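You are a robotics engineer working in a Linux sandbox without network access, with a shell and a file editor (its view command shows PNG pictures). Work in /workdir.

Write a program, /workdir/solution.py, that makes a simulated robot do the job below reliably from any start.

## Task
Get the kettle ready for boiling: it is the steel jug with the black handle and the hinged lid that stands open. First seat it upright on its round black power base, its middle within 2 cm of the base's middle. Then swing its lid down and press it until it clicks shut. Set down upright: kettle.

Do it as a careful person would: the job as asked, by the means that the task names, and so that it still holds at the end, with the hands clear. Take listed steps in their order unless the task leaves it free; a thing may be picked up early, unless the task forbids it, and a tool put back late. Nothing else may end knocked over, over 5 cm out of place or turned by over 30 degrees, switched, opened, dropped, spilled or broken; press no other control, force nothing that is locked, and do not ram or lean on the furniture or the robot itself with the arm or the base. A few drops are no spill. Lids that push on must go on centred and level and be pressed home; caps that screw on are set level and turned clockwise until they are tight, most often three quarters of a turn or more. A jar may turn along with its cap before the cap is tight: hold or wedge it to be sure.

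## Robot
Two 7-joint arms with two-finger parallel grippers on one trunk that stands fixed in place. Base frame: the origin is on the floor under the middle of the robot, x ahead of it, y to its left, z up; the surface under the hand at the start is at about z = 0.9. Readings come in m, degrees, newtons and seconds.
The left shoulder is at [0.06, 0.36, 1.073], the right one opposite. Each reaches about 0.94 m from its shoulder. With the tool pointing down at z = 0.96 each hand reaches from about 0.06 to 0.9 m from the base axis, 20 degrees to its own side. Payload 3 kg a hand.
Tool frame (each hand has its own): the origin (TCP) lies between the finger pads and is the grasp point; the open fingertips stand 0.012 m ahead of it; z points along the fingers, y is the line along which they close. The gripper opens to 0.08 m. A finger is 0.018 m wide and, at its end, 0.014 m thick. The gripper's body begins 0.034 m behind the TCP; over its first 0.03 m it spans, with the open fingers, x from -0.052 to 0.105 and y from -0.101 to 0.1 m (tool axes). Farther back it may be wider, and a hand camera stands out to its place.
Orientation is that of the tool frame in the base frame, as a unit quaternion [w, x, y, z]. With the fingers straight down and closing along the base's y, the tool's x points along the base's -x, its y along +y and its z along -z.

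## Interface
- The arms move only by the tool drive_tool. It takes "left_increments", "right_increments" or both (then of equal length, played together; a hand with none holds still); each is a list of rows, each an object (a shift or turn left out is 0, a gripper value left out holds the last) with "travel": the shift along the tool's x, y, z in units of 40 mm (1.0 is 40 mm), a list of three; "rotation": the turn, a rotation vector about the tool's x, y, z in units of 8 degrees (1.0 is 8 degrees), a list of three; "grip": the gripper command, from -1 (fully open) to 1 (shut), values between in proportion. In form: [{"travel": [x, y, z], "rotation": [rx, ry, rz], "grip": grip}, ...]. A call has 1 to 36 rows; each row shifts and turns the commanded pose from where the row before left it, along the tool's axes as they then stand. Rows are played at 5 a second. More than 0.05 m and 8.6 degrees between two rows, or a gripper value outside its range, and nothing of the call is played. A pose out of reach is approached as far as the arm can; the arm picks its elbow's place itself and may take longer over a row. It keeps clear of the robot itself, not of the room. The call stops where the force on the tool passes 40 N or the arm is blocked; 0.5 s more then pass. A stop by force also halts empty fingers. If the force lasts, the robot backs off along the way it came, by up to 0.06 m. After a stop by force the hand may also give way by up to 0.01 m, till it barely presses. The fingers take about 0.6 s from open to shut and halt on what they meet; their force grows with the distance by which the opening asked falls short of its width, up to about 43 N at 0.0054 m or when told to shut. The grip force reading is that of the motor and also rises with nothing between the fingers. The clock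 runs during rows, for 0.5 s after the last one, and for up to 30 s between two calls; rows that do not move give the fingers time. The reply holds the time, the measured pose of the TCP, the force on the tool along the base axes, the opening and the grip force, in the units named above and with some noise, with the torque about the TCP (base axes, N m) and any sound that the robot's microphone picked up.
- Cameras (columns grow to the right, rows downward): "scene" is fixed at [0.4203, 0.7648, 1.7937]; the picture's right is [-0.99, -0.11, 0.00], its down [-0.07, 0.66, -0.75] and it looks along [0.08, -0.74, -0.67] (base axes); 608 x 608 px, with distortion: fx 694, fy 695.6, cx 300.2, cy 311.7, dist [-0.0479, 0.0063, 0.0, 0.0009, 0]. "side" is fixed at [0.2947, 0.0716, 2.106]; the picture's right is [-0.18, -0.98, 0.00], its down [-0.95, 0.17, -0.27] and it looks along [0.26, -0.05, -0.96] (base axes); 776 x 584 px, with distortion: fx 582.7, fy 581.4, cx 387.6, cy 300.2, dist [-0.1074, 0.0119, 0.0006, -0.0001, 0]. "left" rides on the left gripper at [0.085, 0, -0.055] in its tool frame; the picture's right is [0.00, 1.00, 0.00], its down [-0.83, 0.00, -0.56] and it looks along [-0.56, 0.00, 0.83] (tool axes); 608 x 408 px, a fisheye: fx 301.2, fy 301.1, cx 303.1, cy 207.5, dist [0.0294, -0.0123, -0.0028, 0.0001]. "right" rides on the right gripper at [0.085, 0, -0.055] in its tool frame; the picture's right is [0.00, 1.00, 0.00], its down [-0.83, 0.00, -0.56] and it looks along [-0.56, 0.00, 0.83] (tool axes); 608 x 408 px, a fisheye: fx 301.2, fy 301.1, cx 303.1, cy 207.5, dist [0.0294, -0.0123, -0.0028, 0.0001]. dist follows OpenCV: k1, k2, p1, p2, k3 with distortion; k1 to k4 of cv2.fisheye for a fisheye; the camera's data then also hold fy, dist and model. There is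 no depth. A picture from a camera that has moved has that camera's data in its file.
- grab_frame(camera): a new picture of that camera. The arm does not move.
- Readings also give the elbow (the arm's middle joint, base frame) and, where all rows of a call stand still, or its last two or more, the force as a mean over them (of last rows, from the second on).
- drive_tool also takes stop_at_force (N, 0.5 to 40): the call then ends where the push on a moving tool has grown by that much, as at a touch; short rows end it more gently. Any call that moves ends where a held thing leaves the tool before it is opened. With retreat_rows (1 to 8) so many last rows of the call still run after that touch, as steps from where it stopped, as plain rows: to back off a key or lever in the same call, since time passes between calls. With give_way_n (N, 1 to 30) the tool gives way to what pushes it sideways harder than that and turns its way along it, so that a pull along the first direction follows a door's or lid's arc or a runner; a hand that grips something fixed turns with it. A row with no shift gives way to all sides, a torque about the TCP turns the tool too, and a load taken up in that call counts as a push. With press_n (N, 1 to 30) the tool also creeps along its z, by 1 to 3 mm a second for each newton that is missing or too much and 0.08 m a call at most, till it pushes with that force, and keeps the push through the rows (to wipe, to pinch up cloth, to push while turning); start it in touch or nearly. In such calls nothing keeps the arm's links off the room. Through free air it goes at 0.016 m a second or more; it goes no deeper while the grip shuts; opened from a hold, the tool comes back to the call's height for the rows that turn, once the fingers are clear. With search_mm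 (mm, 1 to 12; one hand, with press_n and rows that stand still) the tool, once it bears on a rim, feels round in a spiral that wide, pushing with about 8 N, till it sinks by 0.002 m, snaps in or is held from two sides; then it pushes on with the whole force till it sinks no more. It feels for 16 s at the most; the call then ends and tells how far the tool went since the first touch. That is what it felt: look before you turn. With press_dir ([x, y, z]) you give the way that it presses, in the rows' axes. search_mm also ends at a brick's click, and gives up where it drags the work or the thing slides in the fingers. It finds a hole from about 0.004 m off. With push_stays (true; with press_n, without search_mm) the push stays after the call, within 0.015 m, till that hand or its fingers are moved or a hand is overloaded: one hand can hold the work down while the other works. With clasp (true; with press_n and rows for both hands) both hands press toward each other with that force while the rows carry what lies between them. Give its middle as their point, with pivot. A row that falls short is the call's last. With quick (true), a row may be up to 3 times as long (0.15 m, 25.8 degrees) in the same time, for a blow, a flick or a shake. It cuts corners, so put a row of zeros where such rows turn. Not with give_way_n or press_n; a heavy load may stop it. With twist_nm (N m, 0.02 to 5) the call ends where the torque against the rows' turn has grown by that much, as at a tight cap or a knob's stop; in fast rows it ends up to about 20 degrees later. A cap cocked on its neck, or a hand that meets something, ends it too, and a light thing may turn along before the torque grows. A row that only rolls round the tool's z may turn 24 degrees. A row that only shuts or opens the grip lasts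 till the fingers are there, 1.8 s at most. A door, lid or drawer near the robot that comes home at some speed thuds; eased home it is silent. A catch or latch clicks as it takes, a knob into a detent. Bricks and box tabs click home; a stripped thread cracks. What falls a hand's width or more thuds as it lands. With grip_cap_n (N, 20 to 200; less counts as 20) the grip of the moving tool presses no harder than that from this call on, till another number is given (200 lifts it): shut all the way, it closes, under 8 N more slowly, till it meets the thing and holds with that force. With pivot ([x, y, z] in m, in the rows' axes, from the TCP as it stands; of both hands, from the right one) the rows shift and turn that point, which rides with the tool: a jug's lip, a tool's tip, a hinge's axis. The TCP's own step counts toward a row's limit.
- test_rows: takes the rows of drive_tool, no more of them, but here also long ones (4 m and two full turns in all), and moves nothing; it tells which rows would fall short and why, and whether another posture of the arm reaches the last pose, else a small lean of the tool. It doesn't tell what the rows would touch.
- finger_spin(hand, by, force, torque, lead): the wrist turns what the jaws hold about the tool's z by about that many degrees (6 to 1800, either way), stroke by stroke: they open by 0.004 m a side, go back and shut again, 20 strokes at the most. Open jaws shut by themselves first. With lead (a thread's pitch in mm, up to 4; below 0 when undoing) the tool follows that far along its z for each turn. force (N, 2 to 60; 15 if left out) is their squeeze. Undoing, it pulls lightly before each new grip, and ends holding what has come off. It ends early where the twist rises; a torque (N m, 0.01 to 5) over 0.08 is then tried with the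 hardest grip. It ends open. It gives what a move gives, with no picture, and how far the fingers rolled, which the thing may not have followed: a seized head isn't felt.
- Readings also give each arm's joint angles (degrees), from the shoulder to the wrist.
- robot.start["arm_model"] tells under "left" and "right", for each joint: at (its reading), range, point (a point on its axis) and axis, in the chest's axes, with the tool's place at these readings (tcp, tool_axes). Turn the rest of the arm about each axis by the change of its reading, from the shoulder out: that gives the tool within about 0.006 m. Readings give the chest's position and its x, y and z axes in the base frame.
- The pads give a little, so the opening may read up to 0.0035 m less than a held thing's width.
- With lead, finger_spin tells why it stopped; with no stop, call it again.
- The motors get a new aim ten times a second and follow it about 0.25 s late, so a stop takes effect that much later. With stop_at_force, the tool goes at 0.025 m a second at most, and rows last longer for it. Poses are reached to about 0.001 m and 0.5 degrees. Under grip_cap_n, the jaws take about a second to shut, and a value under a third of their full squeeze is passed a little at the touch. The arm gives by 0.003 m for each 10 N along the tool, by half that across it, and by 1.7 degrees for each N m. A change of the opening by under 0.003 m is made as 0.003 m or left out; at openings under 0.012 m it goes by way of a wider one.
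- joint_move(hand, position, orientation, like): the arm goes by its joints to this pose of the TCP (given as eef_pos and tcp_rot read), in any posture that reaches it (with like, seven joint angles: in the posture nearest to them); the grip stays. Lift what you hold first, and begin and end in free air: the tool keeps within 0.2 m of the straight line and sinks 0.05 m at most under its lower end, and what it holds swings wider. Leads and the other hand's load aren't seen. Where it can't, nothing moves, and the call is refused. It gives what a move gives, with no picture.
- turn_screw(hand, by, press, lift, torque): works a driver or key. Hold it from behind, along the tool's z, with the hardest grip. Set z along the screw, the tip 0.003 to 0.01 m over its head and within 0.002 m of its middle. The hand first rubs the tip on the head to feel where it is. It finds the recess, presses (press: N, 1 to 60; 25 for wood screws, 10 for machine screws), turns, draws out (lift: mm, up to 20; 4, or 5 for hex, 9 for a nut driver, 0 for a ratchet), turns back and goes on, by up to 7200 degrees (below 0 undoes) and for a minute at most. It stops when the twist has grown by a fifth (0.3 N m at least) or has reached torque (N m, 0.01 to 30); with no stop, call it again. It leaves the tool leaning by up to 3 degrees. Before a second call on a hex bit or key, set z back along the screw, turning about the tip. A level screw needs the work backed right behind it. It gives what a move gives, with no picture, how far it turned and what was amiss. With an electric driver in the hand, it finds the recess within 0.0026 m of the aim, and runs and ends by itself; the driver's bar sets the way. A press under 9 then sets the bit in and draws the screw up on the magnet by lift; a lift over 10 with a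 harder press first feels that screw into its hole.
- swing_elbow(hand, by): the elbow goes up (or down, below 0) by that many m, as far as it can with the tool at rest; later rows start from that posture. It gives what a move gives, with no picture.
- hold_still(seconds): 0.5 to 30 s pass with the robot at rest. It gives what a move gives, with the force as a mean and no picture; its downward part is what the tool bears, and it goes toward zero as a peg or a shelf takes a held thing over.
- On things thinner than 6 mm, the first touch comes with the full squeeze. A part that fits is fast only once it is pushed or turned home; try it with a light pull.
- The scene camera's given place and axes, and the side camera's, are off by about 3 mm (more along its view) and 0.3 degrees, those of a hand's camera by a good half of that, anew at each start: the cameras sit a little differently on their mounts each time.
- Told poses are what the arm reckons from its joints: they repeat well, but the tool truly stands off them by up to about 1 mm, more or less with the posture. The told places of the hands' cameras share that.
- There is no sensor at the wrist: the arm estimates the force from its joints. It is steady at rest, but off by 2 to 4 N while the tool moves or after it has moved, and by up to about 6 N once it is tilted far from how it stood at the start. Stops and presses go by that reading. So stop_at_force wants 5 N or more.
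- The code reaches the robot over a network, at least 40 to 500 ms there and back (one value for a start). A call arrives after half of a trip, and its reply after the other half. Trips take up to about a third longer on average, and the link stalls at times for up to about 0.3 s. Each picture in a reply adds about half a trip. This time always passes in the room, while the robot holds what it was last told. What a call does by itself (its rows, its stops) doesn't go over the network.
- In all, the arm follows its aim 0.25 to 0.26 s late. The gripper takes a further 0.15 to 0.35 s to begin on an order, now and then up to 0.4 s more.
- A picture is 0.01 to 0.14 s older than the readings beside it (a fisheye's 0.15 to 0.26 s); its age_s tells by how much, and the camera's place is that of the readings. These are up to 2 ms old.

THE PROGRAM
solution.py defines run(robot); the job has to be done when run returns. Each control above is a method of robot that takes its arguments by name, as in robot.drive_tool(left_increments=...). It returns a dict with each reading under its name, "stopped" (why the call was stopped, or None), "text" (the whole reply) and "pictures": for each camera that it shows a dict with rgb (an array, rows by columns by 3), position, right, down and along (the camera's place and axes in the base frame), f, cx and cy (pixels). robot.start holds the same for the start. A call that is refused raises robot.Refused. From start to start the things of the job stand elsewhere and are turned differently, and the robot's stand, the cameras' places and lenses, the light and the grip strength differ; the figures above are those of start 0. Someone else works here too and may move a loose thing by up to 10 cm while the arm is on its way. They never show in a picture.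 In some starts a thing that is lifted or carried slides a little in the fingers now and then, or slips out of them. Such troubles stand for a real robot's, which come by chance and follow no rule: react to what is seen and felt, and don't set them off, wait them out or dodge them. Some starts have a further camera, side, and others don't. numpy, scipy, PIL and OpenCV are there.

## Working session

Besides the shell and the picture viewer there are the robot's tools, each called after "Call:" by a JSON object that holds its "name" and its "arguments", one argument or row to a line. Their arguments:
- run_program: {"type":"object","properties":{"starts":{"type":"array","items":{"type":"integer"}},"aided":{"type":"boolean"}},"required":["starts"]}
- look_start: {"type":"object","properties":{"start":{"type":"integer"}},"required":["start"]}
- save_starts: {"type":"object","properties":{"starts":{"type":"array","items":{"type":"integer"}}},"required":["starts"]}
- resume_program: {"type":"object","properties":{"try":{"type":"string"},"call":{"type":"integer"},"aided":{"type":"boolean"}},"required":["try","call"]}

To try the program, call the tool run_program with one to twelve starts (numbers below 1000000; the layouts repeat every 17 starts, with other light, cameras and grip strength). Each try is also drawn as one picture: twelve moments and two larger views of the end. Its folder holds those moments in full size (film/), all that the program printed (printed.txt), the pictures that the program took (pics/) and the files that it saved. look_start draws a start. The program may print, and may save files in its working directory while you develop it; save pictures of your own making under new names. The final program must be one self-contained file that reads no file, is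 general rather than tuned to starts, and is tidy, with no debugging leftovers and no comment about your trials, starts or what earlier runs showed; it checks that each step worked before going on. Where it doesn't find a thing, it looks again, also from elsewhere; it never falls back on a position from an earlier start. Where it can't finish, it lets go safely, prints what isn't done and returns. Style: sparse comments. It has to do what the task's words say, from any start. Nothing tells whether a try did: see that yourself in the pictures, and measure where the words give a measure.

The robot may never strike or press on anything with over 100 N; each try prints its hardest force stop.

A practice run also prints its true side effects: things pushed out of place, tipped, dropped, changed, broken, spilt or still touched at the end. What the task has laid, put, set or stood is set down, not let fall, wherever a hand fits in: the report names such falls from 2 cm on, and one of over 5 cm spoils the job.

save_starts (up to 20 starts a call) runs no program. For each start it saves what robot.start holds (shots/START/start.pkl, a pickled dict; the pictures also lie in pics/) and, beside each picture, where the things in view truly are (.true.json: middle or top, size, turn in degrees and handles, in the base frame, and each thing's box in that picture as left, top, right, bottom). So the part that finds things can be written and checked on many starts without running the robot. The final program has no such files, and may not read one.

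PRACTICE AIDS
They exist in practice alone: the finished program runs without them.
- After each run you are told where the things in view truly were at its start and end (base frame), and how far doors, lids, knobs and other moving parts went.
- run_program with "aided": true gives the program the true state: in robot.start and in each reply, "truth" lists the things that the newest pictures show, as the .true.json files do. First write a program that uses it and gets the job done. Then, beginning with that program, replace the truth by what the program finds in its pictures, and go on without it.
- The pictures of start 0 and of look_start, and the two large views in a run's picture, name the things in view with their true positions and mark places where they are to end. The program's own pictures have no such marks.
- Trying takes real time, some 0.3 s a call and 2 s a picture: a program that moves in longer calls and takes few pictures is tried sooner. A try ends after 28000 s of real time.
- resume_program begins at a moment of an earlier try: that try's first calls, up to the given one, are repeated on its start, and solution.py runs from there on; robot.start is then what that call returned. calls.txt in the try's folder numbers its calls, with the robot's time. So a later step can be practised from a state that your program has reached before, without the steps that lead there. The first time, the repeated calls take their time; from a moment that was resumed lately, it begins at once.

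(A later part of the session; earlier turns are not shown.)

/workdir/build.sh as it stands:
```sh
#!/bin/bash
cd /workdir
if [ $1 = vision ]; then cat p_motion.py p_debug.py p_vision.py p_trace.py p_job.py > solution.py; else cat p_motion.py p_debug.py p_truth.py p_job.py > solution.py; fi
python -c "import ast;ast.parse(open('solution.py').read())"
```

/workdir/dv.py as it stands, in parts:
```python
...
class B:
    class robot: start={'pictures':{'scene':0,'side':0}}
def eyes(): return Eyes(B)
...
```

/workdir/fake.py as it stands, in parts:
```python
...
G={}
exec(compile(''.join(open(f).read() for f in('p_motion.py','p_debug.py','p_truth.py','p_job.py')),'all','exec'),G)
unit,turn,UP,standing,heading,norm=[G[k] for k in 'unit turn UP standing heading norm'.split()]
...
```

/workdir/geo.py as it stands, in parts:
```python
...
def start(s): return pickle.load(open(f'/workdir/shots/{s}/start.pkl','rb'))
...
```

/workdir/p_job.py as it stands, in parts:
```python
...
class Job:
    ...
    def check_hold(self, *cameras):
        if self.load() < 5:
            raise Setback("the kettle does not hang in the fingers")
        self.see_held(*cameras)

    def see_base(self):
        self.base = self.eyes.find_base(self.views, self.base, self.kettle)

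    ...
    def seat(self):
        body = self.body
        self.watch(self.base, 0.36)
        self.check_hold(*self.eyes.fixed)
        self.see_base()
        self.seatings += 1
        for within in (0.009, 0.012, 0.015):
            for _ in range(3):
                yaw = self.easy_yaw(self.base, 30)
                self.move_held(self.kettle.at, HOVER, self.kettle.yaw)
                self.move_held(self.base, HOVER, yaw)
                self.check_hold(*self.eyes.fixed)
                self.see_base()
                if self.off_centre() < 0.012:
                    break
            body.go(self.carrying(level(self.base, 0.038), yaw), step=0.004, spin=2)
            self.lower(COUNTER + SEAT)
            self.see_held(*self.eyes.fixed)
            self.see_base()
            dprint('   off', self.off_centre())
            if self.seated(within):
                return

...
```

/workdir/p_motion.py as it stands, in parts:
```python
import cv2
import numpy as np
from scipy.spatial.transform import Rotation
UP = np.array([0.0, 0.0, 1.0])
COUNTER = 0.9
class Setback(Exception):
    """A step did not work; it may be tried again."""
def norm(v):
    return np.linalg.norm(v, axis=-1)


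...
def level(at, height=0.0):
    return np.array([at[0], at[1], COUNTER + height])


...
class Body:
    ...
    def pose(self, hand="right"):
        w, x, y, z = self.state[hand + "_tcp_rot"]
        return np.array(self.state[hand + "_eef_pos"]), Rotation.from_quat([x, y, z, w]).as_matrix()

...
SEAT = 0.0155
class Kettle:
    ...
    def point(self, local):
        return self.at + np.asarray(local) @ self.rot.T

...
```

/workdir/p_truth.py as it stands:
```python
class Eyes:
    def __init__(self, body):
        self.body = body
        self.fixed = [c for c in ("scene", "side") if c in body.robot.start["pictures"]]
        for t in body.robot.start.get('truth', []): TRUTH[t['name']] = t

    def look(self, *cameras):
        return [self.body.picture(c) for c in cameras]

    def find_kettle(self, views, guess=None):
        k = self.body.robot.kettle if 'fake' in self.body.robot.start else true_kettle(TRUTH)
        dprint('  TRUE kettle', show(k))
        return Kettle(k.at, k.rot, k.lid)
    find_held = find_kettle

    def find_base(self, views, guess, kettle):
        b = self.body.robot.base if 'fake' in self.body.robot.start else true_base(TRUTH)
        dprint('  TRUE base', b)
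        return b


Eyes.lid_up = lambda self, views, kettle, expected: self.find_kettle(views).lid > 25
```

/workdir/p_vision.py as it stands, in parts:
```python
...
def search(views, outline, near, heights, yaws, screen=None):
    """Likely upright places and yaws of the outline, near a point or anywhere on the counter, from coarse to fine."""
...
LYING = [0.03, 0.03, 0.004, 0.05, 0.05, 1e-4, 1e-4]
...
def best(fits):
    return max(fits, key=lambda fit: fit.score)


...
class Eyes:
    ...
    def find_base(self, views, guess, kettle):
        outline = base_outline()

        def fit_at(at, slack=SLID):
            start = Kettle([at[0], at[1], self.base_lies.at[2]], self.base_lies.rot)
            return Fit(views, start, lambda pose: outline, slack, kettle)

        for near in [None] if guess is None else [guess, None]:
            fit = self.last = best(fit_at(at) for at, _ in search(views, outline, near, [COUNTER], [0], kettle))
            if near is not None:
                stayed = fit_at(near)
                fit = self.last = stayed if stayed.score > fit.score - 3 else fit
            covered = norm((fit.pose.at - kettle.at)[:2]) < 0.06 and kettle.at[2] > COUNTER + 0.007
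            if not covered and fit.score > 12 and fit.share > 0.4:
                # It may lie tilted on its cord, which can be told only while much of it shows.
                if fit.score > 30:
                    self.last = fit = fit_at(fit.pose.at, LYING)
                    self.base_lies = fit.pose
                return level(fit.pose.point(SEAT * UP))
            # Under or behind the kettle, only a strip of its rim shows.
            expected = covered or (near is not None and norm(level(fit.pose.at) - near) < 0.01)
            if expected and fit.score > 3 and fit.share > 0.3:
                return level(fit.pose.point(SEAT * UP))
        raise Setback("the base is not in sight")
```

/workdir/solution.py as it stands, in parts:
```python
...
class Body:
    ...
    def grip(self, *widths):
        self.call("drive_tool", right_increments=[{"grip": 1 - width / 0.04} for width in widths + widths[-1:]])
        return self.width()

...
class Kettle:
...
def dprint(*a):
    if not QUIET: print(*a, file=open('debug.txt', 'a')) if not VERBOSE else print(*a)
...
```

```bash
cd /workdir && python - <<'E'
def sub(f,a,b):
    s=open(f).read(); assert s.count(a)==1,(f,a,s.count(a)); open(f,'w').write(s.replace(a,b))
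V='p_vision.py'; J='p_job.py'
s=open(V).read(); a=s.index('        for near in [None] if guess is None else [guess, None]:\n            fit = self.last = best(fit_at')
s=s[:a]+'''        def under_kettle(at, within):
            return norm((at - kettle.at)[:2]) < within and kettle.at[2] > COUNTER + 0.007

        for near in [None] if guess is None else [guess, None]:
            fit = self.last = best(fit_at(at) for at, _ in search(views, outline, near, [COUNTER], [0], kettle))
            if near is not None:
                stayed = fit_at(near)
                fit = self.last = stayed if stayed.score > fit.score - 3 else fit
            covered = under_kettle(fit.pose.at, 0.06)
            if not covered and fit.score > 20 and fit.share > 0.4:
                # It may lie tilted on its cord, which can be told only while much of it shows.
                fit = self.last = fit_at(fit.pose.at, LYING)
                self.base_lies = fit.pose
            # Under or behind the kettle, only a strip of its rim shows, if any.
            expected = covered or (near is not None and norm(level(fit.pose.at) - near) < 0.01)
            if fit.score > (3 if expected else 12) and fit.share > (0.3 if expected else 0.4):
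                return level(fit.pose.point(SEAT * UP))
            if near is not None and under_kettle(near, 0.02):
                return near
        raise Setback("the base is not in sight")
'''
open(V,'w').write(s)
sub(J,'''        self.check_hold(*self.eyes.fixed)
        self.see_base()
        self.seatings += 1
''','''        self.check_hold(*self.eyes.fixed)
        # The hand may hide the base from here; it is looked for again from above it.
        with suppress(Setback):
            self.see_base()
        self.seatings += 1
''')
sub('p_motion.py','import cv2\n','from contextlib import suppress\n\nimport cv2\n')
sub('p_truth.py','views, kettle, expected:','views, kettle:')
E
cat > p_inject.py <<'E'


_N = {}
def _nth(name):
    _N[name] = _N.get(name, 0) + 1
    return _N[name]
def _after(cls, name, fn):
    inner = getattr(cls, name)
    def outer(self, *a, **k):
        out = inner(self, *a, **k); fn(self, _nth(name)); return out
    setattr(cls, name, outer)
def _mode(job):
    return int(round(abs(job.body.robot.start['right_eef_pos'][0]) * 1e4 + abs(job.body.robot.start['left_eef_pos'][1]) * 1e4))
E
./build.sh truth && timeout 550 python fake.py all | cut -c1-220
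```

```text
0 None K[0.49 0.18] B[ 0.87 -0.16] t=103 lid=0 OK {'wall': (0.029, 'close_lid<attempt', 92)}
1 None K[0.7  0.02] B[ 0.83 -0.27] t=99 lid=0 OK {}
2 None K[0.58 0.08] B[ 0.76 -0.29] t=96 lid=0 OK {}
3 None K[0.62 0.28] B[ 0.61 -0.23] t=99 lid=0 OK {}
4 None K[0.62 0.26] B[ 0.95 -0.15] t=105 lid=0 OK {}
5 None K[ 0.46 -0.14] B[ 0.85 -0.11] t=97 lid=0 OK {}
6 None K[0.4  0.12] B[ 0.85 -0.17] t=102 lid=0 OK {}
7 None K[0.52 0.25] B[ 0.81 -0.07] t=102 lid=0 OK {}
8 None K[0.44 0.02] B[ 0.72 -0.3 ] t=95 lid=0 OK {}
9 None K[0.49 0.16] B[ 0.74 -0.04] t=93 lid=0 OK {}
10 None K[0.65 0.32] B[ 0.81 -0.06] t=103 lid=0 OK {}
11 None K[0.5  0.17] B[ 0.73 -0.24] t=99 lid=0 OK {}
12 None K[0.57 0.27] B[ 0.72 -0.28] t=102 lid=0 OK {}
13 None K[ 0.52 -0.13] B[ 0.76 -0.3 ] t=95 lid=0 OK {}
14 None K[0.63 0.24] B[ 0.85 -0.  ] t=100 lid=0 OK {}
15 None K[0.5 0.2] B[ 0.88 -0.23] t=106 lid=0 OK {}
16 None K[ 0.5  -0.11] B[ 0.79 -0.27] t=96 lid=0 OK {}
```

```bash
cd /workdir && cat > p_inject.py <<'E'


_N = {}
def _after(name, fn):
    inner = getattr(Job, name)
    def outer(self, *a, **k):
        out = inner(self, *a, **k)
        _N[name] = _N.get(name, 0) + 1
        mode = [round(t['yaw']) for t in self.body.robot.start['truth'] if t['name'] == 'kettle base'][0]
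        fn(self, _N[name], mode)
        return self.kettle if name == 'unmoved' else out
    setattr(Job, name, outer)
def _k(job, dx, dy):
    dprint('INJECT kettle'); job.kettle = Kettle(job.kettle.at + [dx, dy, 0], job.kettle.rot, job.kettle.lid)
def _b(job, dx, dy):
    dprint('INJECT base'); job.base = job.base + [dx, dy, 0]
def _survey(job, n, m):
    if n == 1 and m == -132: _k(job, 0.07, 0.05)
    if n == 1 and m == 90: _b(job, -0.05, -0.08)
def _unmoved(job, n, m):
    if n == 1 and m == -124: _k(job, -0.05, -0.07)
def _see_base(job, n, m):
    if n == 1 and m == 14: _b(job, 0.06, -0.07)
def _move(job, n, m):
    if n == 2 and m == 117:
        dprint('INJECT drop'); job.body.grip(0.08); raise Setback('injected')
def _confirm(job, n, m):
    if n == 1 and m == -144: _k(job, -0.05, -0.04); _b(job, -0.05, -0.04)
_after('survey', _survey); _after('unmoved', _unmoved); _after('see_base', _see_base); _after('move_held', _move); _after('confirm_seat', _confirm)
E
./build.sh vision && cat p_inject.py >> solution.py && python -c "import ast;ast.parse(open('solution.py').read())"
```

```text
(no output)
```

Call:
{"name": "run_program", "arguments": {
  "starts": [340,341,342,345,347,349,310,312,309],
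  "aided": true
}}

```text
start 340: the program ran to its end; ended at 114 s after 90 calls; force stops 0; side effects: none; picture: runs/015_start340/film.png
truly, at the start (base frame, m): kettle middle [0.49, 0.15, 0.998], turned -90.0 degrees; kettle base middle [0.868, -0.157, 0.911], turned -132.0 degrees; kettle lid middle [0.491, 0.128, 1.156], turned to 82.0 degrees (shut 0.0, open 82.0); vacuum jug stopper middle [0.8, 0.205, 1.128], turned -90.0 degrees; mug middle [0.937, 0.279, 1.246], turned -90.0 degrees; glass cupboard door middle [0.67, 0.266, 1.764], turned to 0.0 degrees (shut 0.0, open 100.0); pot holder ring middle [0.936, 0.45, 1.277], turned -90.0 degrees; mug middle [0.937, 0.174, 1.246], turned -90.0 degrees; water glass middle [0.79, 0.181, 1.718], turned -81.0 degrees
truly, at the end (base frame, m): kettle middle [0.844, -0.18, 1.014], turned -136.0 degrees; kettle base middle [0.868, -0.157, 0.911], turned -132.0 degrees; kettle lid middle [0.864, -0.161, 1.115], turned to -0.0 degrees (shut 0.0, open 82.0); vacuum jug stopper middle [0.8, 0.205, 1.128], turned -90.0 degrees
truly, parts that move: kettle lid turns from 0 (shut) to 82 (open) degrees: 82 at the start, -0 to 82 on the way, -0 at the end; glass cupboard door turns from 0 (shut) to 100 (open) degrees: 0 at the start, 0 to 0 on the way, 0 at the end; kettle switch turns from 0 (shut) to 14 (open) degrees: 0 at the start, 0 to 0 on the way, 0 at the end; dishwasher dial turns from 0 (shut) to 120 (open) degrees: 0 at the start, 0 to 0 on the way, 0 at the end; right corkscrew wing turns from 0 (shut) to 130 (open) degrees: -0 at the start, -0 to -0 on the way, -0 at the end; corkscrew frame slides from 0 (shut) to 30 (open) mm: -0 at the start, -0 to -0 on the way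, -0 at the end; left corkscrew wing turns from 0 (shut) to 130 (open) degrees: -0 at the start, -0 to -0 on the way, -0 at the end; tap spout turns from -50 (shut) to 50 (open) degrees: 0 at the start, 0 to 0 on the way, 0 at the end
Setback: the kettle is not where it was
The kettle is seated on its base and its lid has clicked shut.

start 341: the program ran to its end; ended at 168 s after 110 calls; force stops 0; side effects: none; picture: runs/015_start341/film.png
truly, at the start (base frame, m): kettle middle [0.702, -0.012, 0.998], turned -90.0 degrees; kettle base middle [0.833, -0.274, 0.911], turned 117.0 degrees; kettle lid middle [0.703, -0.034, 1.156], turned to 82.0 degrees (shut 0.0, open 82.0); snaps glass middle [0.854, 0.058, 1.509], turned -104.0 degrees; snaps glass middle [0.85, -0.01, 1.509], turned -92.0 degrees
truly, at the end (base frame, m): kettle middle [0.804, -0.292, 1.014], turned -144.0 degrees; kettle base middle [0.833, -0.274, 0.911], turned 117.0 degrees; kettle lid middle [0.827, -0.276, 1.115], turned to -0.0 degrees (shut 0.0, open 82.0)
truly, parts that move: kettle lid turns from 0 (shut) to 82 (open) degrees: 82 at the start, -0 to 82 on the way, -0 at the end; kettle switch turns from 0 (shut) to 14 (open) degrees: 0 at the start, 0 to 0 on the way, 0 at the end; left corkscrew wing turns from 0 (shut) to 130 (open) degrees: -0 at the start, -0 to -0 on the way, -0 at the end; corkscrew frame slides from 0 (shut) to 30 (open) mm: -0 at the start, -0 to -0 on the way, -0 at the end; right corkscrew wing turns from 0 (shut) to 130 (open) degrees: -0 at the start, -0 to -0 on the way, -0 at the end; seventh sliding hook slides from -25 (shut) to 25 (open) mm: 0 at the start, 0 to 0 on the way, 0 at the end; sixth sliding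 hook slides from -25 (shut) to 25 (open) mm: 0 at the start, 0 to 0 on the way, 0 at the end; last sliding hook slides from -25 (shut) to 25 (open) mm: 0 at the start, 0 to 0 on the way, 0 at the end
Setback: injected
The kettle is seated on its base and its lid has clicked shut.

start 342: the program ran to its end; ended at 123 s after 86 calls; force stops 0; side effects: none; picture: runs/015_start342/film.png
truly, at the start (base frame, m): kettle middle [0.581, 0.048, 0.998], turned -90.0 degrees; kettle base middle [0.756, -0.286, 0.911], turned -124.0 degrees; kettle lid middle [0.582, 0.026, 1.156], turned to 82.0 degrees (shut 0.0, open 82.0); vacuum jug stopper middle [0.8, 0.155, 1.128], turned -90.0 degrees; vacuum jug middle [0.8, 0.178, 1.008], turned -90.0 degrees; mug middle [0.937, 0.229, 1.246], turned -90.0 degrees; mug middle [0.937, 0.124, 1.246], turned -90.0 degrees; kettle switch middle [0.484, 0.024, 0.922], turned to 0.0 degrees (shut 0.0, open 14.0)
truly, at the end (base frame, m): kettle middle [0.731, -0.306, 1.014], turned -144.0 degrees; kettle base middle [0.756, -0.286, 0.911], turned -124.0 degrees; kettle lid middle [0.754, -0.29, 1.115], turned to -0.0 degrees (shut 0.0, open 82.0); vacuum jug stopper middle [0.8, 0.155, 1.128], turned -90.0 degrees
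truly, parts that move: kettle lid turns from 0 (shut) to 82 (open) degrees: 82 at the start, -0 to 82 on the way, -0 at the end; kettle switch turns from 0 (shut) to 14 (open) degrees: 0 at the start, 0 to 0 on the way, 0 at the end; left corkscrew wing turns from 0 (shut) to 130 (open) degrees: -0 at the start, -0 to -0 on the way, -0 at the end; corkscrew frame slides from 0 (shut) to 30 (open) mm: -0 at the start, -0 to -0 on the way, -0 at the end; right corkscrew wing turns from 0 (shut) to 130 (open) degrees: -0 at the start, -0 to -0 on the way, -0 at the end; dishwasher dial turns from 0 (shut) to 120 (open) degrees: 0 at the start, 0 to 0 on the way, 0 at the end; tap spout turns from -50 (shut) to 50 (open) degrees: 0 at the start, 0 to 0 on the way, 0 at the end; hot tap turns from 0 (shut) to 90 (open) degrees: 0 at the start, 0 to 0 on the way, 0 at the end
Setback: the kettle is not where it was
The kettle is seated on its base and its lid has clicked shut.

start 345: the program ran to its end; ended at 140 s after 88 calls; force stops 0; side effects: none; picture: runs/015_start345/film.png
truly, at the start (base frame, m): kettle middle [0.463, -0.17, 0.998], turned -90.0 degrees; kettle base middle [0.851, -0.107, 0.911], turned -144.0 degrees; kettle lid middle [0.464, -0.192, 1.156], turned to 82.0 degrees (shut 0.0, open 82.0)
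truly, at the end (base frame, m): kettle middle [0.83, -0.133, 1.015], turned -133.0 degrees; kettle base middle [0.851, -0.107, 0.911], turned -144.0 degrees; kettle lid middle [0.847, -0.114, 1.117], turned to -0.0 degrees (shut 0.0, open 82.0)
truly, parts that move: kettle lid turns from 0 (shut) to 82 (open) degrees: 82 at the start, -0 to 82 on the way, -0 at the end; kettle switch turns from 0 (shut) to 14 (open) degrees: 0 at the start, 0 to 0 on the way, 0 at the end; left corkscrew wing turns from 0 (shut) to 130 (open) degrees: -0 at the start, -0 to -0 on the way, -0 at the end; dishwasher dial turns from 0 (shut) to 120 (open) degrees: 0 at the start, 0 to 0 on the way, 0 at the end; corkscrew frame slides from 0 (shut) to 30 (open) mm: -0 at the start, -0 to -0 on the way, -0 at the end; right corkscrew wing turns from 0 (shut) to 130 (open) degrees: -0 at the start, -0 to -0 on the way, -0 at the end; seventh sliding hook slides from -25 (shut) to 25 (open) mm: 0 at the start, 0 to 0 on the way, 0 at the end; sixth sliding hook slides from -25 (shut) to 25 (open) mm: 0 at the start, 0 to 0 on the way, 0 at the end
Setback: the kettle is not where it was
The kettle is seated on its base and its lid has clicked shut.

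start 347: the program ran to its end; ended at 136 s after 79 calls; force stops 0; side effects: none; picture: runs/015_start347/film.png
truly, at the start (base frame, m): kettle middle [0.522, 0.22, 0.998], turned -90.0 degrees; kettle base middle [0.813, -0.07, 0.911], turned 90.0 degrees; kettle lid middle [0.523, 0.198, 1.156], turned to 82.0 degrees (shut 0.0, open 82.0); snaps glass middle [0.8, 0.09, 1.509], turned -92.0 degrees; kettle switch middle [0.425, 0.196, 0.922], turned to 0.0 degrees (shut 0.0, open 14.0)
truly, at the end (base frame, m): kettle middle [0.793, -0.093, 1.014], turned -129.0 degrees; kettle base middle [0.813, -0.07, 0.911], turned 90.0 degrees; kettle lid middle [0.811, -0.072, 1.115], turned to -0.0 degrees (shut 0.0, open 82.0); snaps glass middle [0.8, 0.09, 1.509], turned -92.0 degrees; vacuum jug stopper middle [0.8, 0.205, 1.128], turned -90.0 degrees
truly, parts that move: kettle lid turns from 0 (shut) to 82 (open) degrees: 82 at the start, -0 to 82 on the way, -0 at the end; kettle switch turns from 0 (shut) to 14 (open) degrees: 0 at the start, 0 to 0 on the way, 0 at the end; dishwasher dial turns from 0 (shut) to 120 (open) degrees: 0 at the start, 0 to 0 on the way, 0 at the end; left corkscrew wing turns from 0 (shut) to 130 (open) degrees: -0 at the start, -0 to -0 on the way, -0 at the end; corkscrew frame slides from 0 (shut) to 30 (open) mm: -0 at the start, -0 to -0 on the way, -0 at the end; right corkscrew wing turns from 0 (shut) to 130 (open) degrees: -0 at the start, -0 to -0 on the way, -0 at the end; tap spout turns from -50 (shut) to 50 (open) degrees: 0 at the start, 0 to 0 on the way, 0 at the end; last sliding hook slides from -25 (shut) to 25 (open) mm: 0 at the start, 0 to 0 on the way, 0 at the end
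The kettle is seated on its base and its lid has clicked shut.

start 349: the program ran to its end; ended at 113 s after 84 calls; force stops 0; side effects: none; picture: runs/015_start349/film.png
truly, at the start (base frame, m): kettle middle [0.49, 0.125, 0.998], turned -90.0 degrees; kettle base middle [0.736, -0.041, 0.911], turned 14.0 degrees; kettle lid middle [0.491, 0.103, 1.156], turned to 82.0 degrees (shut 0.0, open 82.0); pot holder ring middle [0.886, 0.4, 1.277], turned -90.0 degrees; vacuum jug stopper middle [0.75, 0.155, 1.128], turned -90.0 degrees; mug middle [0.887, 0.229, 1.246], turned -90.0 degrees; first sliding hook middle [0.897, 0.52, 1.317], slid to 0.0 (shut -0.025, open 0.025); pot holder middle [0.888, 0.4, 1.143], its own corners [[0.89, 0.4, 1.03], [0.889, 0.287, 1.143], [0.888, 0.4, 1.256], [0.884, 0.513, 1.143]], 11% lying open; kitchen roll middle [0.75, 0.57, 1.026], turned -90.0 degrees; mug middle [0.887, 0.124, 1.246], turned -90.0 degrees; vacuum jug middle [0.75, 0.178, 1.008], turned -90.0 degrees
truly, at the end (base frame, m): kettle middle [0.72, -0.067, 1.014], turned -125.0 degrees; kettle base middle [0.738, -0.042, 0.911], turned 16.0 degrees; kettle lid middle [0.736, -0.044, 1.115], turned to -0.0 degrees (shut 0.0, open 82.0); vacuum jug stopper middle [0.75, 0.155, 1.128], turned -90.0 degrees; kettle switch middle [0.627, -0.031, 0.938], turned to 0.0 degrees (shut 0.0, open 14.0)
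truly, parts that move: kettle lid turns from 0 (shut) to 82 (open) degrees: 82 at the start, -0 to 82 on the way, -0 at the end; first sliding hook slides from -25 (shut) to 25 (open) mm: 0 at the start, 0 to 0 on the way, 0 at the end; kettle switch turns from 0 (shut) to 14 (open) degrees: 0 at the start, 0 to 0 on the way, 0 at the end; dishwasher dial turns from 0 (shut) to 120 (open) degrees: 0 at the start, 0 to 0 on the way, 0 at the end; left corkscrew wing turns from 0 (shut) to 130 (open) degrees: -0 at the start, -0 to -0 on the way, -0 at the end; corkscrew frame slides from 0 (shut) to 30 (open) mm: -0 at the start, -0 to -0 on the way, -0 at the end; right corkscrew wing turns from 0 (shut) to 130 (open) degrees: -0 at the start, -0 to -0 on the way, -0 at the end; sixth sliding hook slides from -25 (shut) to 25 (open) mm: 0 at the start, 0 to 0 on the way, 0 at the end
The kettle is seated on its base and its lid has clicked shut.

start 310: the program ran to its end; ended at 119 s after 83 calls; force stops 0; side effects: none; picture: runs/015_start310/film.png
truly, at the start (base frame, m): kettle middle [0.621, 0.232, 0.998], turned -90.0 degrees; kettle base middle [0.951, -0.149, 0.911], turned 19.0 degrees; kettle lid middle [0.622, 0.21, 1.156], turned to 82.0 degrees (shut 0.0, open 82.0); snaps glass middle [0.85, 0.04, 1.509], turned -92.0 degrees
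truly, at the end (base frame, m): kettle middle [0.927, -0.17, 1.014], turned -137.0 degrees; kettle base middle [0.951, -0.149, 0.911], turned 19.0 degrees; kettle lid middle [0.948, -0.151, 1.115], turned to -0.0 degrees (shut 0.0, open 82.0)
truly, parts that move: kettle lid turns from 0 (shut) to 82 (open) degrees: 82 at the start, -0 to 82 on the way, -0 at the end; kettle switch turns from 0 (shut) to 14 (open) degrees: 0 at the start, 0 to 0 on the way, 0 at the end; left corkscrew wing turns from 0 (shut) to 130 (open) degrees: -0 at the start, -0 to -0 on the way, -0 at the end; corkscrew frame slides from 0 (shut) to 30 (open) mm: -0 at the start, -0 to -0 on the way, -0 at the end; right corkscrew wing turns from 0 (shut) to 130 (open) degrees: -0 at the start, -0 to -0 on the way, -0 at the end; tap spout turns from -50 (shut) to 50 (open) degrees: 0 at the start, 0 to 0 on the way, 0 at the end; last sliding hook slides from -25 (shut) to 25 (open) mm: 0 at the start, 0 to 0 on the way, 0 at the end; seventh sliding hook slides from -25 (shut) to 25 (open) mm: 0 at the start, 0 to 0 on the way, 0 at the end
The kettle is seated on its base and its lid has clicked shut.

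start 312: the program ran to its end; ended at 143 s after 79 calls; force stops 0; side effects: none; picture: runs/015_start312/film.png
truly, at the start (base frame, m): kettle middle [0.402, 0.093, 0.998], turned -90.0 degrees; kettle base middle [0.847, -0.173, 0.911], turned -92.0 degrees; kettle lid middle [0.403, 0.071, 1.156], turned to 82.0 degrees (shut 0.0, open 82.0); snaps glass middle [0.753, 0.271, 1.509], turned -87.0 degrees; snaps glass middle [0.749, 0.34, 1.509], turned -98.0 degrees; snaps glass middle [0.752, 0.201, 1.509], turned -90.0 degrees; snaps glass middle [0.751, 0.133, 1.509], turned -84.0 degrees; beer glass middle [0.851, 0.334, 1.529], turned -89.0 degrees; snaps glass middle [0.75, -0.01, 1.509], turned -92.0 degrees; beer glass middle [0.853, 0.249, 1.529], turned -88.0 degrees; snaps glass middle [0.754, 0.058, 1.509], turned -104.0 degrees; pot holder ring middle [0.886, 0.35, 1.277], turned -90.0 degrees; beer glass middle [0.849, 0.166, 1.529], turned -93.0 degrees; vacuum jug stopper middle [0.75, 0.105, 1.128], turned -90.0 degrees; mug middle [0.887, 0.179, 1.246], turned -90.0 degrees; first sliding hook middle [0.897, 0.47, 1.317], slid to 0.0 (shut -0.025, open 0.025)
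truly, at the end (base frame, m): kettle middle [0.821, -0.201, 1.017], turned -137.0 degrees; kettle base middle [0.847, -0.173, 0.911], turned -92.0 degrees; kettle lid middle [0.834, -0.187, 1.12], turned to -0.0 degrees (shut 0.0, open 82.0); snaps glass middle [0.752, 0.201, 1.509], turned -90.0 degrees; snaps glass middle [0.751, 0.133, 1.509], turned -84.0 degrees; snaps glass middle [0.753, 0.271, 1.509], turned -87.0 degrees; snaps glass middle [0.754, 0.058, 1.509], turned -104.0 degrees; snaps glass middle [0.749, 0.34, 1.509], turned -98.0 degrees; vacuum jug stopper middle [0.75, 0.105, 1.128], turned -90.0 degrees; snaps glass middle [0.75, -0.01, 1.509], turned -92.0 degrees
truly, parts that move: kettle lid turns from 0 (shut) to 82 (open) degrees: 82 at the start, -0 to 82 on the way, -0 at the end; first sliding hook slides from -25 (shut) to 25 (open) mm: 0 at the start, 0 to 0 on the way, 0 at the end; sixth sliding hook slides from -25 (shut) to 25 (open) mm: 0 at the start, 0 to 0 on the way, 0 at the end; seventh sliding hook slides from -25 (shut) to 25 (open) mm: 0 at the start, 0 to 0 on the way, 0 at the end; kettle switch turns from 0 (shut) to 14 (open) degrees: 0 at the start, 0 to 0 on the way, 0 at the end; dishwasher dial turns from 0 (shut) to 120 (open) degrees: 0 at the start, 0 to 0 on the way, 0 at the end; left corkscrew wing turns from 0 (shut) to 130 (open) degrees: -0 at the start, -0 to -0 on the way, -0 at the end; corkscrew frame slides from 0 (shut) to 30 (open) mm: -0 at the start, -0 to -0 on the way, -0 at the end
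The kettle is seated on its base and its lid has clicked shut.

start 309: the program ran to its end; ended at 112 s after 78 calls; force stops 0; side effects: none; picture: runs/015_start309/film.png
truly, at the start (base frame, m): kettle middle [0.621, 0.252, 0.998], turned -90.0 degrees; kettle base middle [0.614, -0.233, 0.911], turned 154.0 degrees; kettle lid middle [0.622, 0.23, 1.156], turned to 82.0 degrees (shut 0.0, open 82.0); snaps glass middle [0.804, 0.108, 1.509], turned -104.0 degrees; glass cupboard door middle [0.67, 0.216, 1.764], turned to 0.0 degrees (shut 0.0, open 100.0); snaps glass middle [0.8, 0.04, 1.509], turned -92.0 degrees; vacuum jug stopper middle [0.8, 0.155, 1.128], turned -90.0 degrees; pot holder ring middle [0.936, 0.4, 1.277], turned -90.0 degrees
truly, at the end (base frame, m): kettle middle [0.591, -0.255, 1.014], turned -137.0 degrees; kettle base middle [0.614, -0.233, 0.911], turned 154.0 degrees; kettle lid middle [0.612, -0.237, 1.115], turned to -0.0 degrees (shut 0.0, open 82.0); kettle switch middle [0.508, -0.201, 0.938], turned to 0.0 degrees (shut 0.0, open 14.0); snaps glass middle [0.804, 0.108, 1.509], turned -104.0 degrees; snaps glass middle [0.8, 0.04, 1.509], turned -92.0 degrees
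truly, parts that move: kettle lid turns from 0 (shut) to 82 (open) degrees: 82 at the start, -0 to 82 on the way, -0 at the end; glass cupboard door turns from 0 (shut) to 100 (open) degrees: 0 at the start, 0 to 0 on the way, 0 at the end; kettle switch turns from 0 (shut) to 14 (open) degrees: 0 at the start, 0 to 0 on the way, 0 at the end; left corkscrew wing turns from 0 (shut) to 130 (open) degrees: -0 at the start, -0 to -0 on the way, -0 at the end; corkscrew frame slides from 0 (shut) to 30 (open) mm: -0 at the start, -0 to -0 on the way, -0 at the end; right corkscrew wing turns from 0 (shut) to 130 (open) degrees: -0 at the start, -0 to -0 on the way, -0 at the end; seventh sliding hook slides from -25 (shut) to 25 (open) mm: 0 at the start, 0 to 0 on the way, 0 at the end; last sliding hook slides from -25 (shut) to 25 (open) mm: 0 at the start, 0 to 0 on the way, 0 at the end
The kettle is seated on its base and its lid has clicked shut.
```

```bash
cd /workdir && awk '/INJECT/{f=1} f' runs/015_start349/debug.txt | cut -c1-140 | head -24; echo; awk '/close_lid/{f=1} f' runs/015_start310/debug.txt | cut -c1-120 | tail -16; echo; awk '/INJECT/{f=1} f' runs/015_start341/debug.txt | cut -c1-140 | head -16
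```

```text
INJECT base
  r move_held<outer 44.3 [ 0.524 -0.115  1.092] e 0 0 F [  0   4 -13] q -5,2,10,139,99,90,39
  r move_held<outer 46.7 [ 0.623 -0.156  1.092] e 1 1 F [  0   6 -16] q -5,7,9,132,112,77,38
  r move_held<outer 49.3 [ 0.727 -0.187  1.094] e 2 0 F [  0   4 -14] q -4,15,9,119,127,63,33
      hold 50.5 F [0.4, 3.4, -13.5] w 0.0 18.8
   held [ 0.7941 -0.1114  0.9485] yaw -130.9 tilt 0.8 lid 81 s157 0.72 ERR [-1.2  1.   1.8] a0.3 l-1
   hold [0.1021 0.0005 0.1451] [-0.3  6.   0.9]
   base [ 0.7354 -0.0397] s37 0.76 ERR [-1.6  2.3]
  r move_held<outer 53.0 [ 0.728 -0.189  1.093] e 1 0 F [  0   5 -14] q -4,16,9,119,127,64,33
  r move_held<outer 55.1 [ 0.678 -0.124  1.092] e 0 0 F [  1   4 -15] q -1,12,12,125,128,64,32
      hold 56.3 F [0.7, 4.7, -15.6] w 0.0 18.6
   held [ 0.7355 -0.0397  0.9458] yaw -125.1 tilt 0.5 lid 82 s170 0.65 ERR [-2.3  1.   1.1] a0.4 l0
   hold [0.1028 0.0007 0.1454] [-0.2  6.3  1.1]
   base [ 0.7355 -0.04  ] s23 0.72 ERR [-2.5  2. ]
  r seat<attempt 59.3 [ 0.678 -0.125  1.084] e 0 0 F [  0   4 -14] q -1,13,12,125,128,66,31
      ! drive_tool stopped in row 14 (right hand): the force on the tool changed by as much as was asked; the commanded pose now lies on the
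  r lower<seat 62.9 [ 0.678 -0.125  1.062] e 8 0 F [ 2  5 -9] q -1,15,12,125,128,68,28
      hold 64.0 F [1.7, 3.6, -7.9] w 0.0 18.9
  r lower<seat 65.0 [ 0.678 -0.125  1.062] e 2 0 F [ 1  2 -2] q -1,15,12,125,128,68,28
      hold 66.2 F [0.8, 2.0, -0.8] w 0.0 18.8
   held [ 0.7369 -0.0388  0.9184] yaw -124.7 tilt 0.7 lid 82 s192 0.71 ERR [-1.4  1.7  2.2] a0.3 l-0
   hold [0.1028 0.0007 0.1452] [-0.1  6.   1.3]
   base [ 0.7356 -0.0403] s27 0.67 ERR [-2.4  1.7]
   off 0.00196151749815719

  r close_lid<attempt 91.2 [ 0.826 -0.253  1.212] e 2 0 F [2 1 0] q 13,17,-7,96,-31,14,-142
   kettle [ 0.948  -0.1493  0.9118] yaw -137.1 tilt 0.4 lid 3 s56 0.59 ERR [-1.9 -0.8 -4.1] a0.4 l-79
  r close_lid<attempt 93.5 [ 0.865 -0.218  1.2  ] e 1 0 F [3 2 2] q 15,26,-7,84,-32,18,-139
  r close_lid<attempt 101.1 [ 0.938 -0.15   1.176] e 1 0 F [3 1 0] q 16,50,-4,48,-28,32,-143
  r close_lid<attempt 102.8 [ 0.95  -0.138  1.165] e 1 0 F [2 2 0] q 16,59,-3,35,-26,36,-145
      ! drive_tool stopped in row 12 (right hand): the force on the tool changed by as much as was asked; the commanded 
  r close_lid<attempt 105.9 [ 0.949 -0.139  1.16 ] e 27 0 F [2 1 4] q 16,57,-3,38,-26,34,-144
      hold 107.0 F [2.2, 1.2, 3.8] w 0.0 14.9
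  r close_lid<attempt 107.8 [ 0.95  -0.139  1.161] e 1 0 F [2 1 2] q 16,59,-3,35,-26,36,-145
      ! drive_tool stopped in row 17 (right hand): the force on the tool changed by as much as was asked; the commanded 
  r close_lid<attempt 111.7 [ 0.949 -0.139  1.157] e 32 1 F [2 2 4] q 16,56,-3,40,-27,33,-143
      hold 112.8 F [1.3, 1.5, 3.4] w 0.0 15.0
  r withdraw<close_lid 118.2 [ 0.44  -0.254  1.32 ] e 1 0 F [2 2 0] q 28,-54,-5,146,-41,43,-133
   kettle [ 0.9501 -0.1467  0.9159] yaw -137.2 tilt 0.1 lid 1 s176 0.67 ERR [0.1 1.9 0. ] a0.2 l1
   base [ 0.9545 -0.1454] s25 0.58 ERR [3.5 3.6]
   off 0.004806614695808722

INJECT drop
      driv 48.5 F [0.5, -2.0, -0.5] w 0.0797 0.0
SETBACK injected
      hold 49.8 F [0.5, -2.0, -0.6] w 0.0797 0.0
      driv 51.0 F [0.6, -2.0, -0.6] w 0.0797 0.1
  r let_go<recover 53.4 [ 0.488 -0.424  1.067] e 1 0 F [ 0  0 -1] q -23,-1,-16,147,85,100,34
  r withdraw<recover 56.4 [ 0.439 -0.426  1.32 ] e 1 0 F [ 0  0 -3] q -24,-33,-16,142,84,97,71
   kettle [ 0.5748 -0.2613  0.9005] yaw -116.2 tilt 0.2 lid 81 s114 0.55 ERR [-3.9 -2.2  0.5] a0.2 l-1
   base [ 0.8269 -0.2741] s45 0.76 ERR [-6.1 -0.1]
  l watch<take 60.5 [0.374 0.18  1.35 ] e 0 0 F [ 2 -1  0] q 32,-40,-6,119,9,85,-38
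      driv 61.7 F [-0.8, -0.7, -1.8] w 0.0797 0.1
  r take<attempt 62.9 [ 0.44 -0.45  1.32] e 1 0 F [ 0 -1 -3] q -24,-28,-20,138,82,102,70
   kettle [ 0.5761 -0.2582  0.9   ] yaw -116.1 tilt 0.1 lid 82 s97 0.69 ERR [-2.6  0.8  0. ] a0.1 l0
  r take<attempt 67.0 [ 0.485 -0.446  1.034] e 1 0 F [ 0  0 -2] q -20,8,-22,142,81,106,30
   kettle [ 0.5773 -0.258   0.9   ] yaw -116.2 tilt 0.0 lid 82 s114 0.70 ERR [-1.4  1.1 -0. ] a0.2 l0
  r take<attempt 69.5 [ 0.504 -0.407  1.038] e 0 0 F [ 0 -1 -3] q -17,6,-18,144,86,101,31
```

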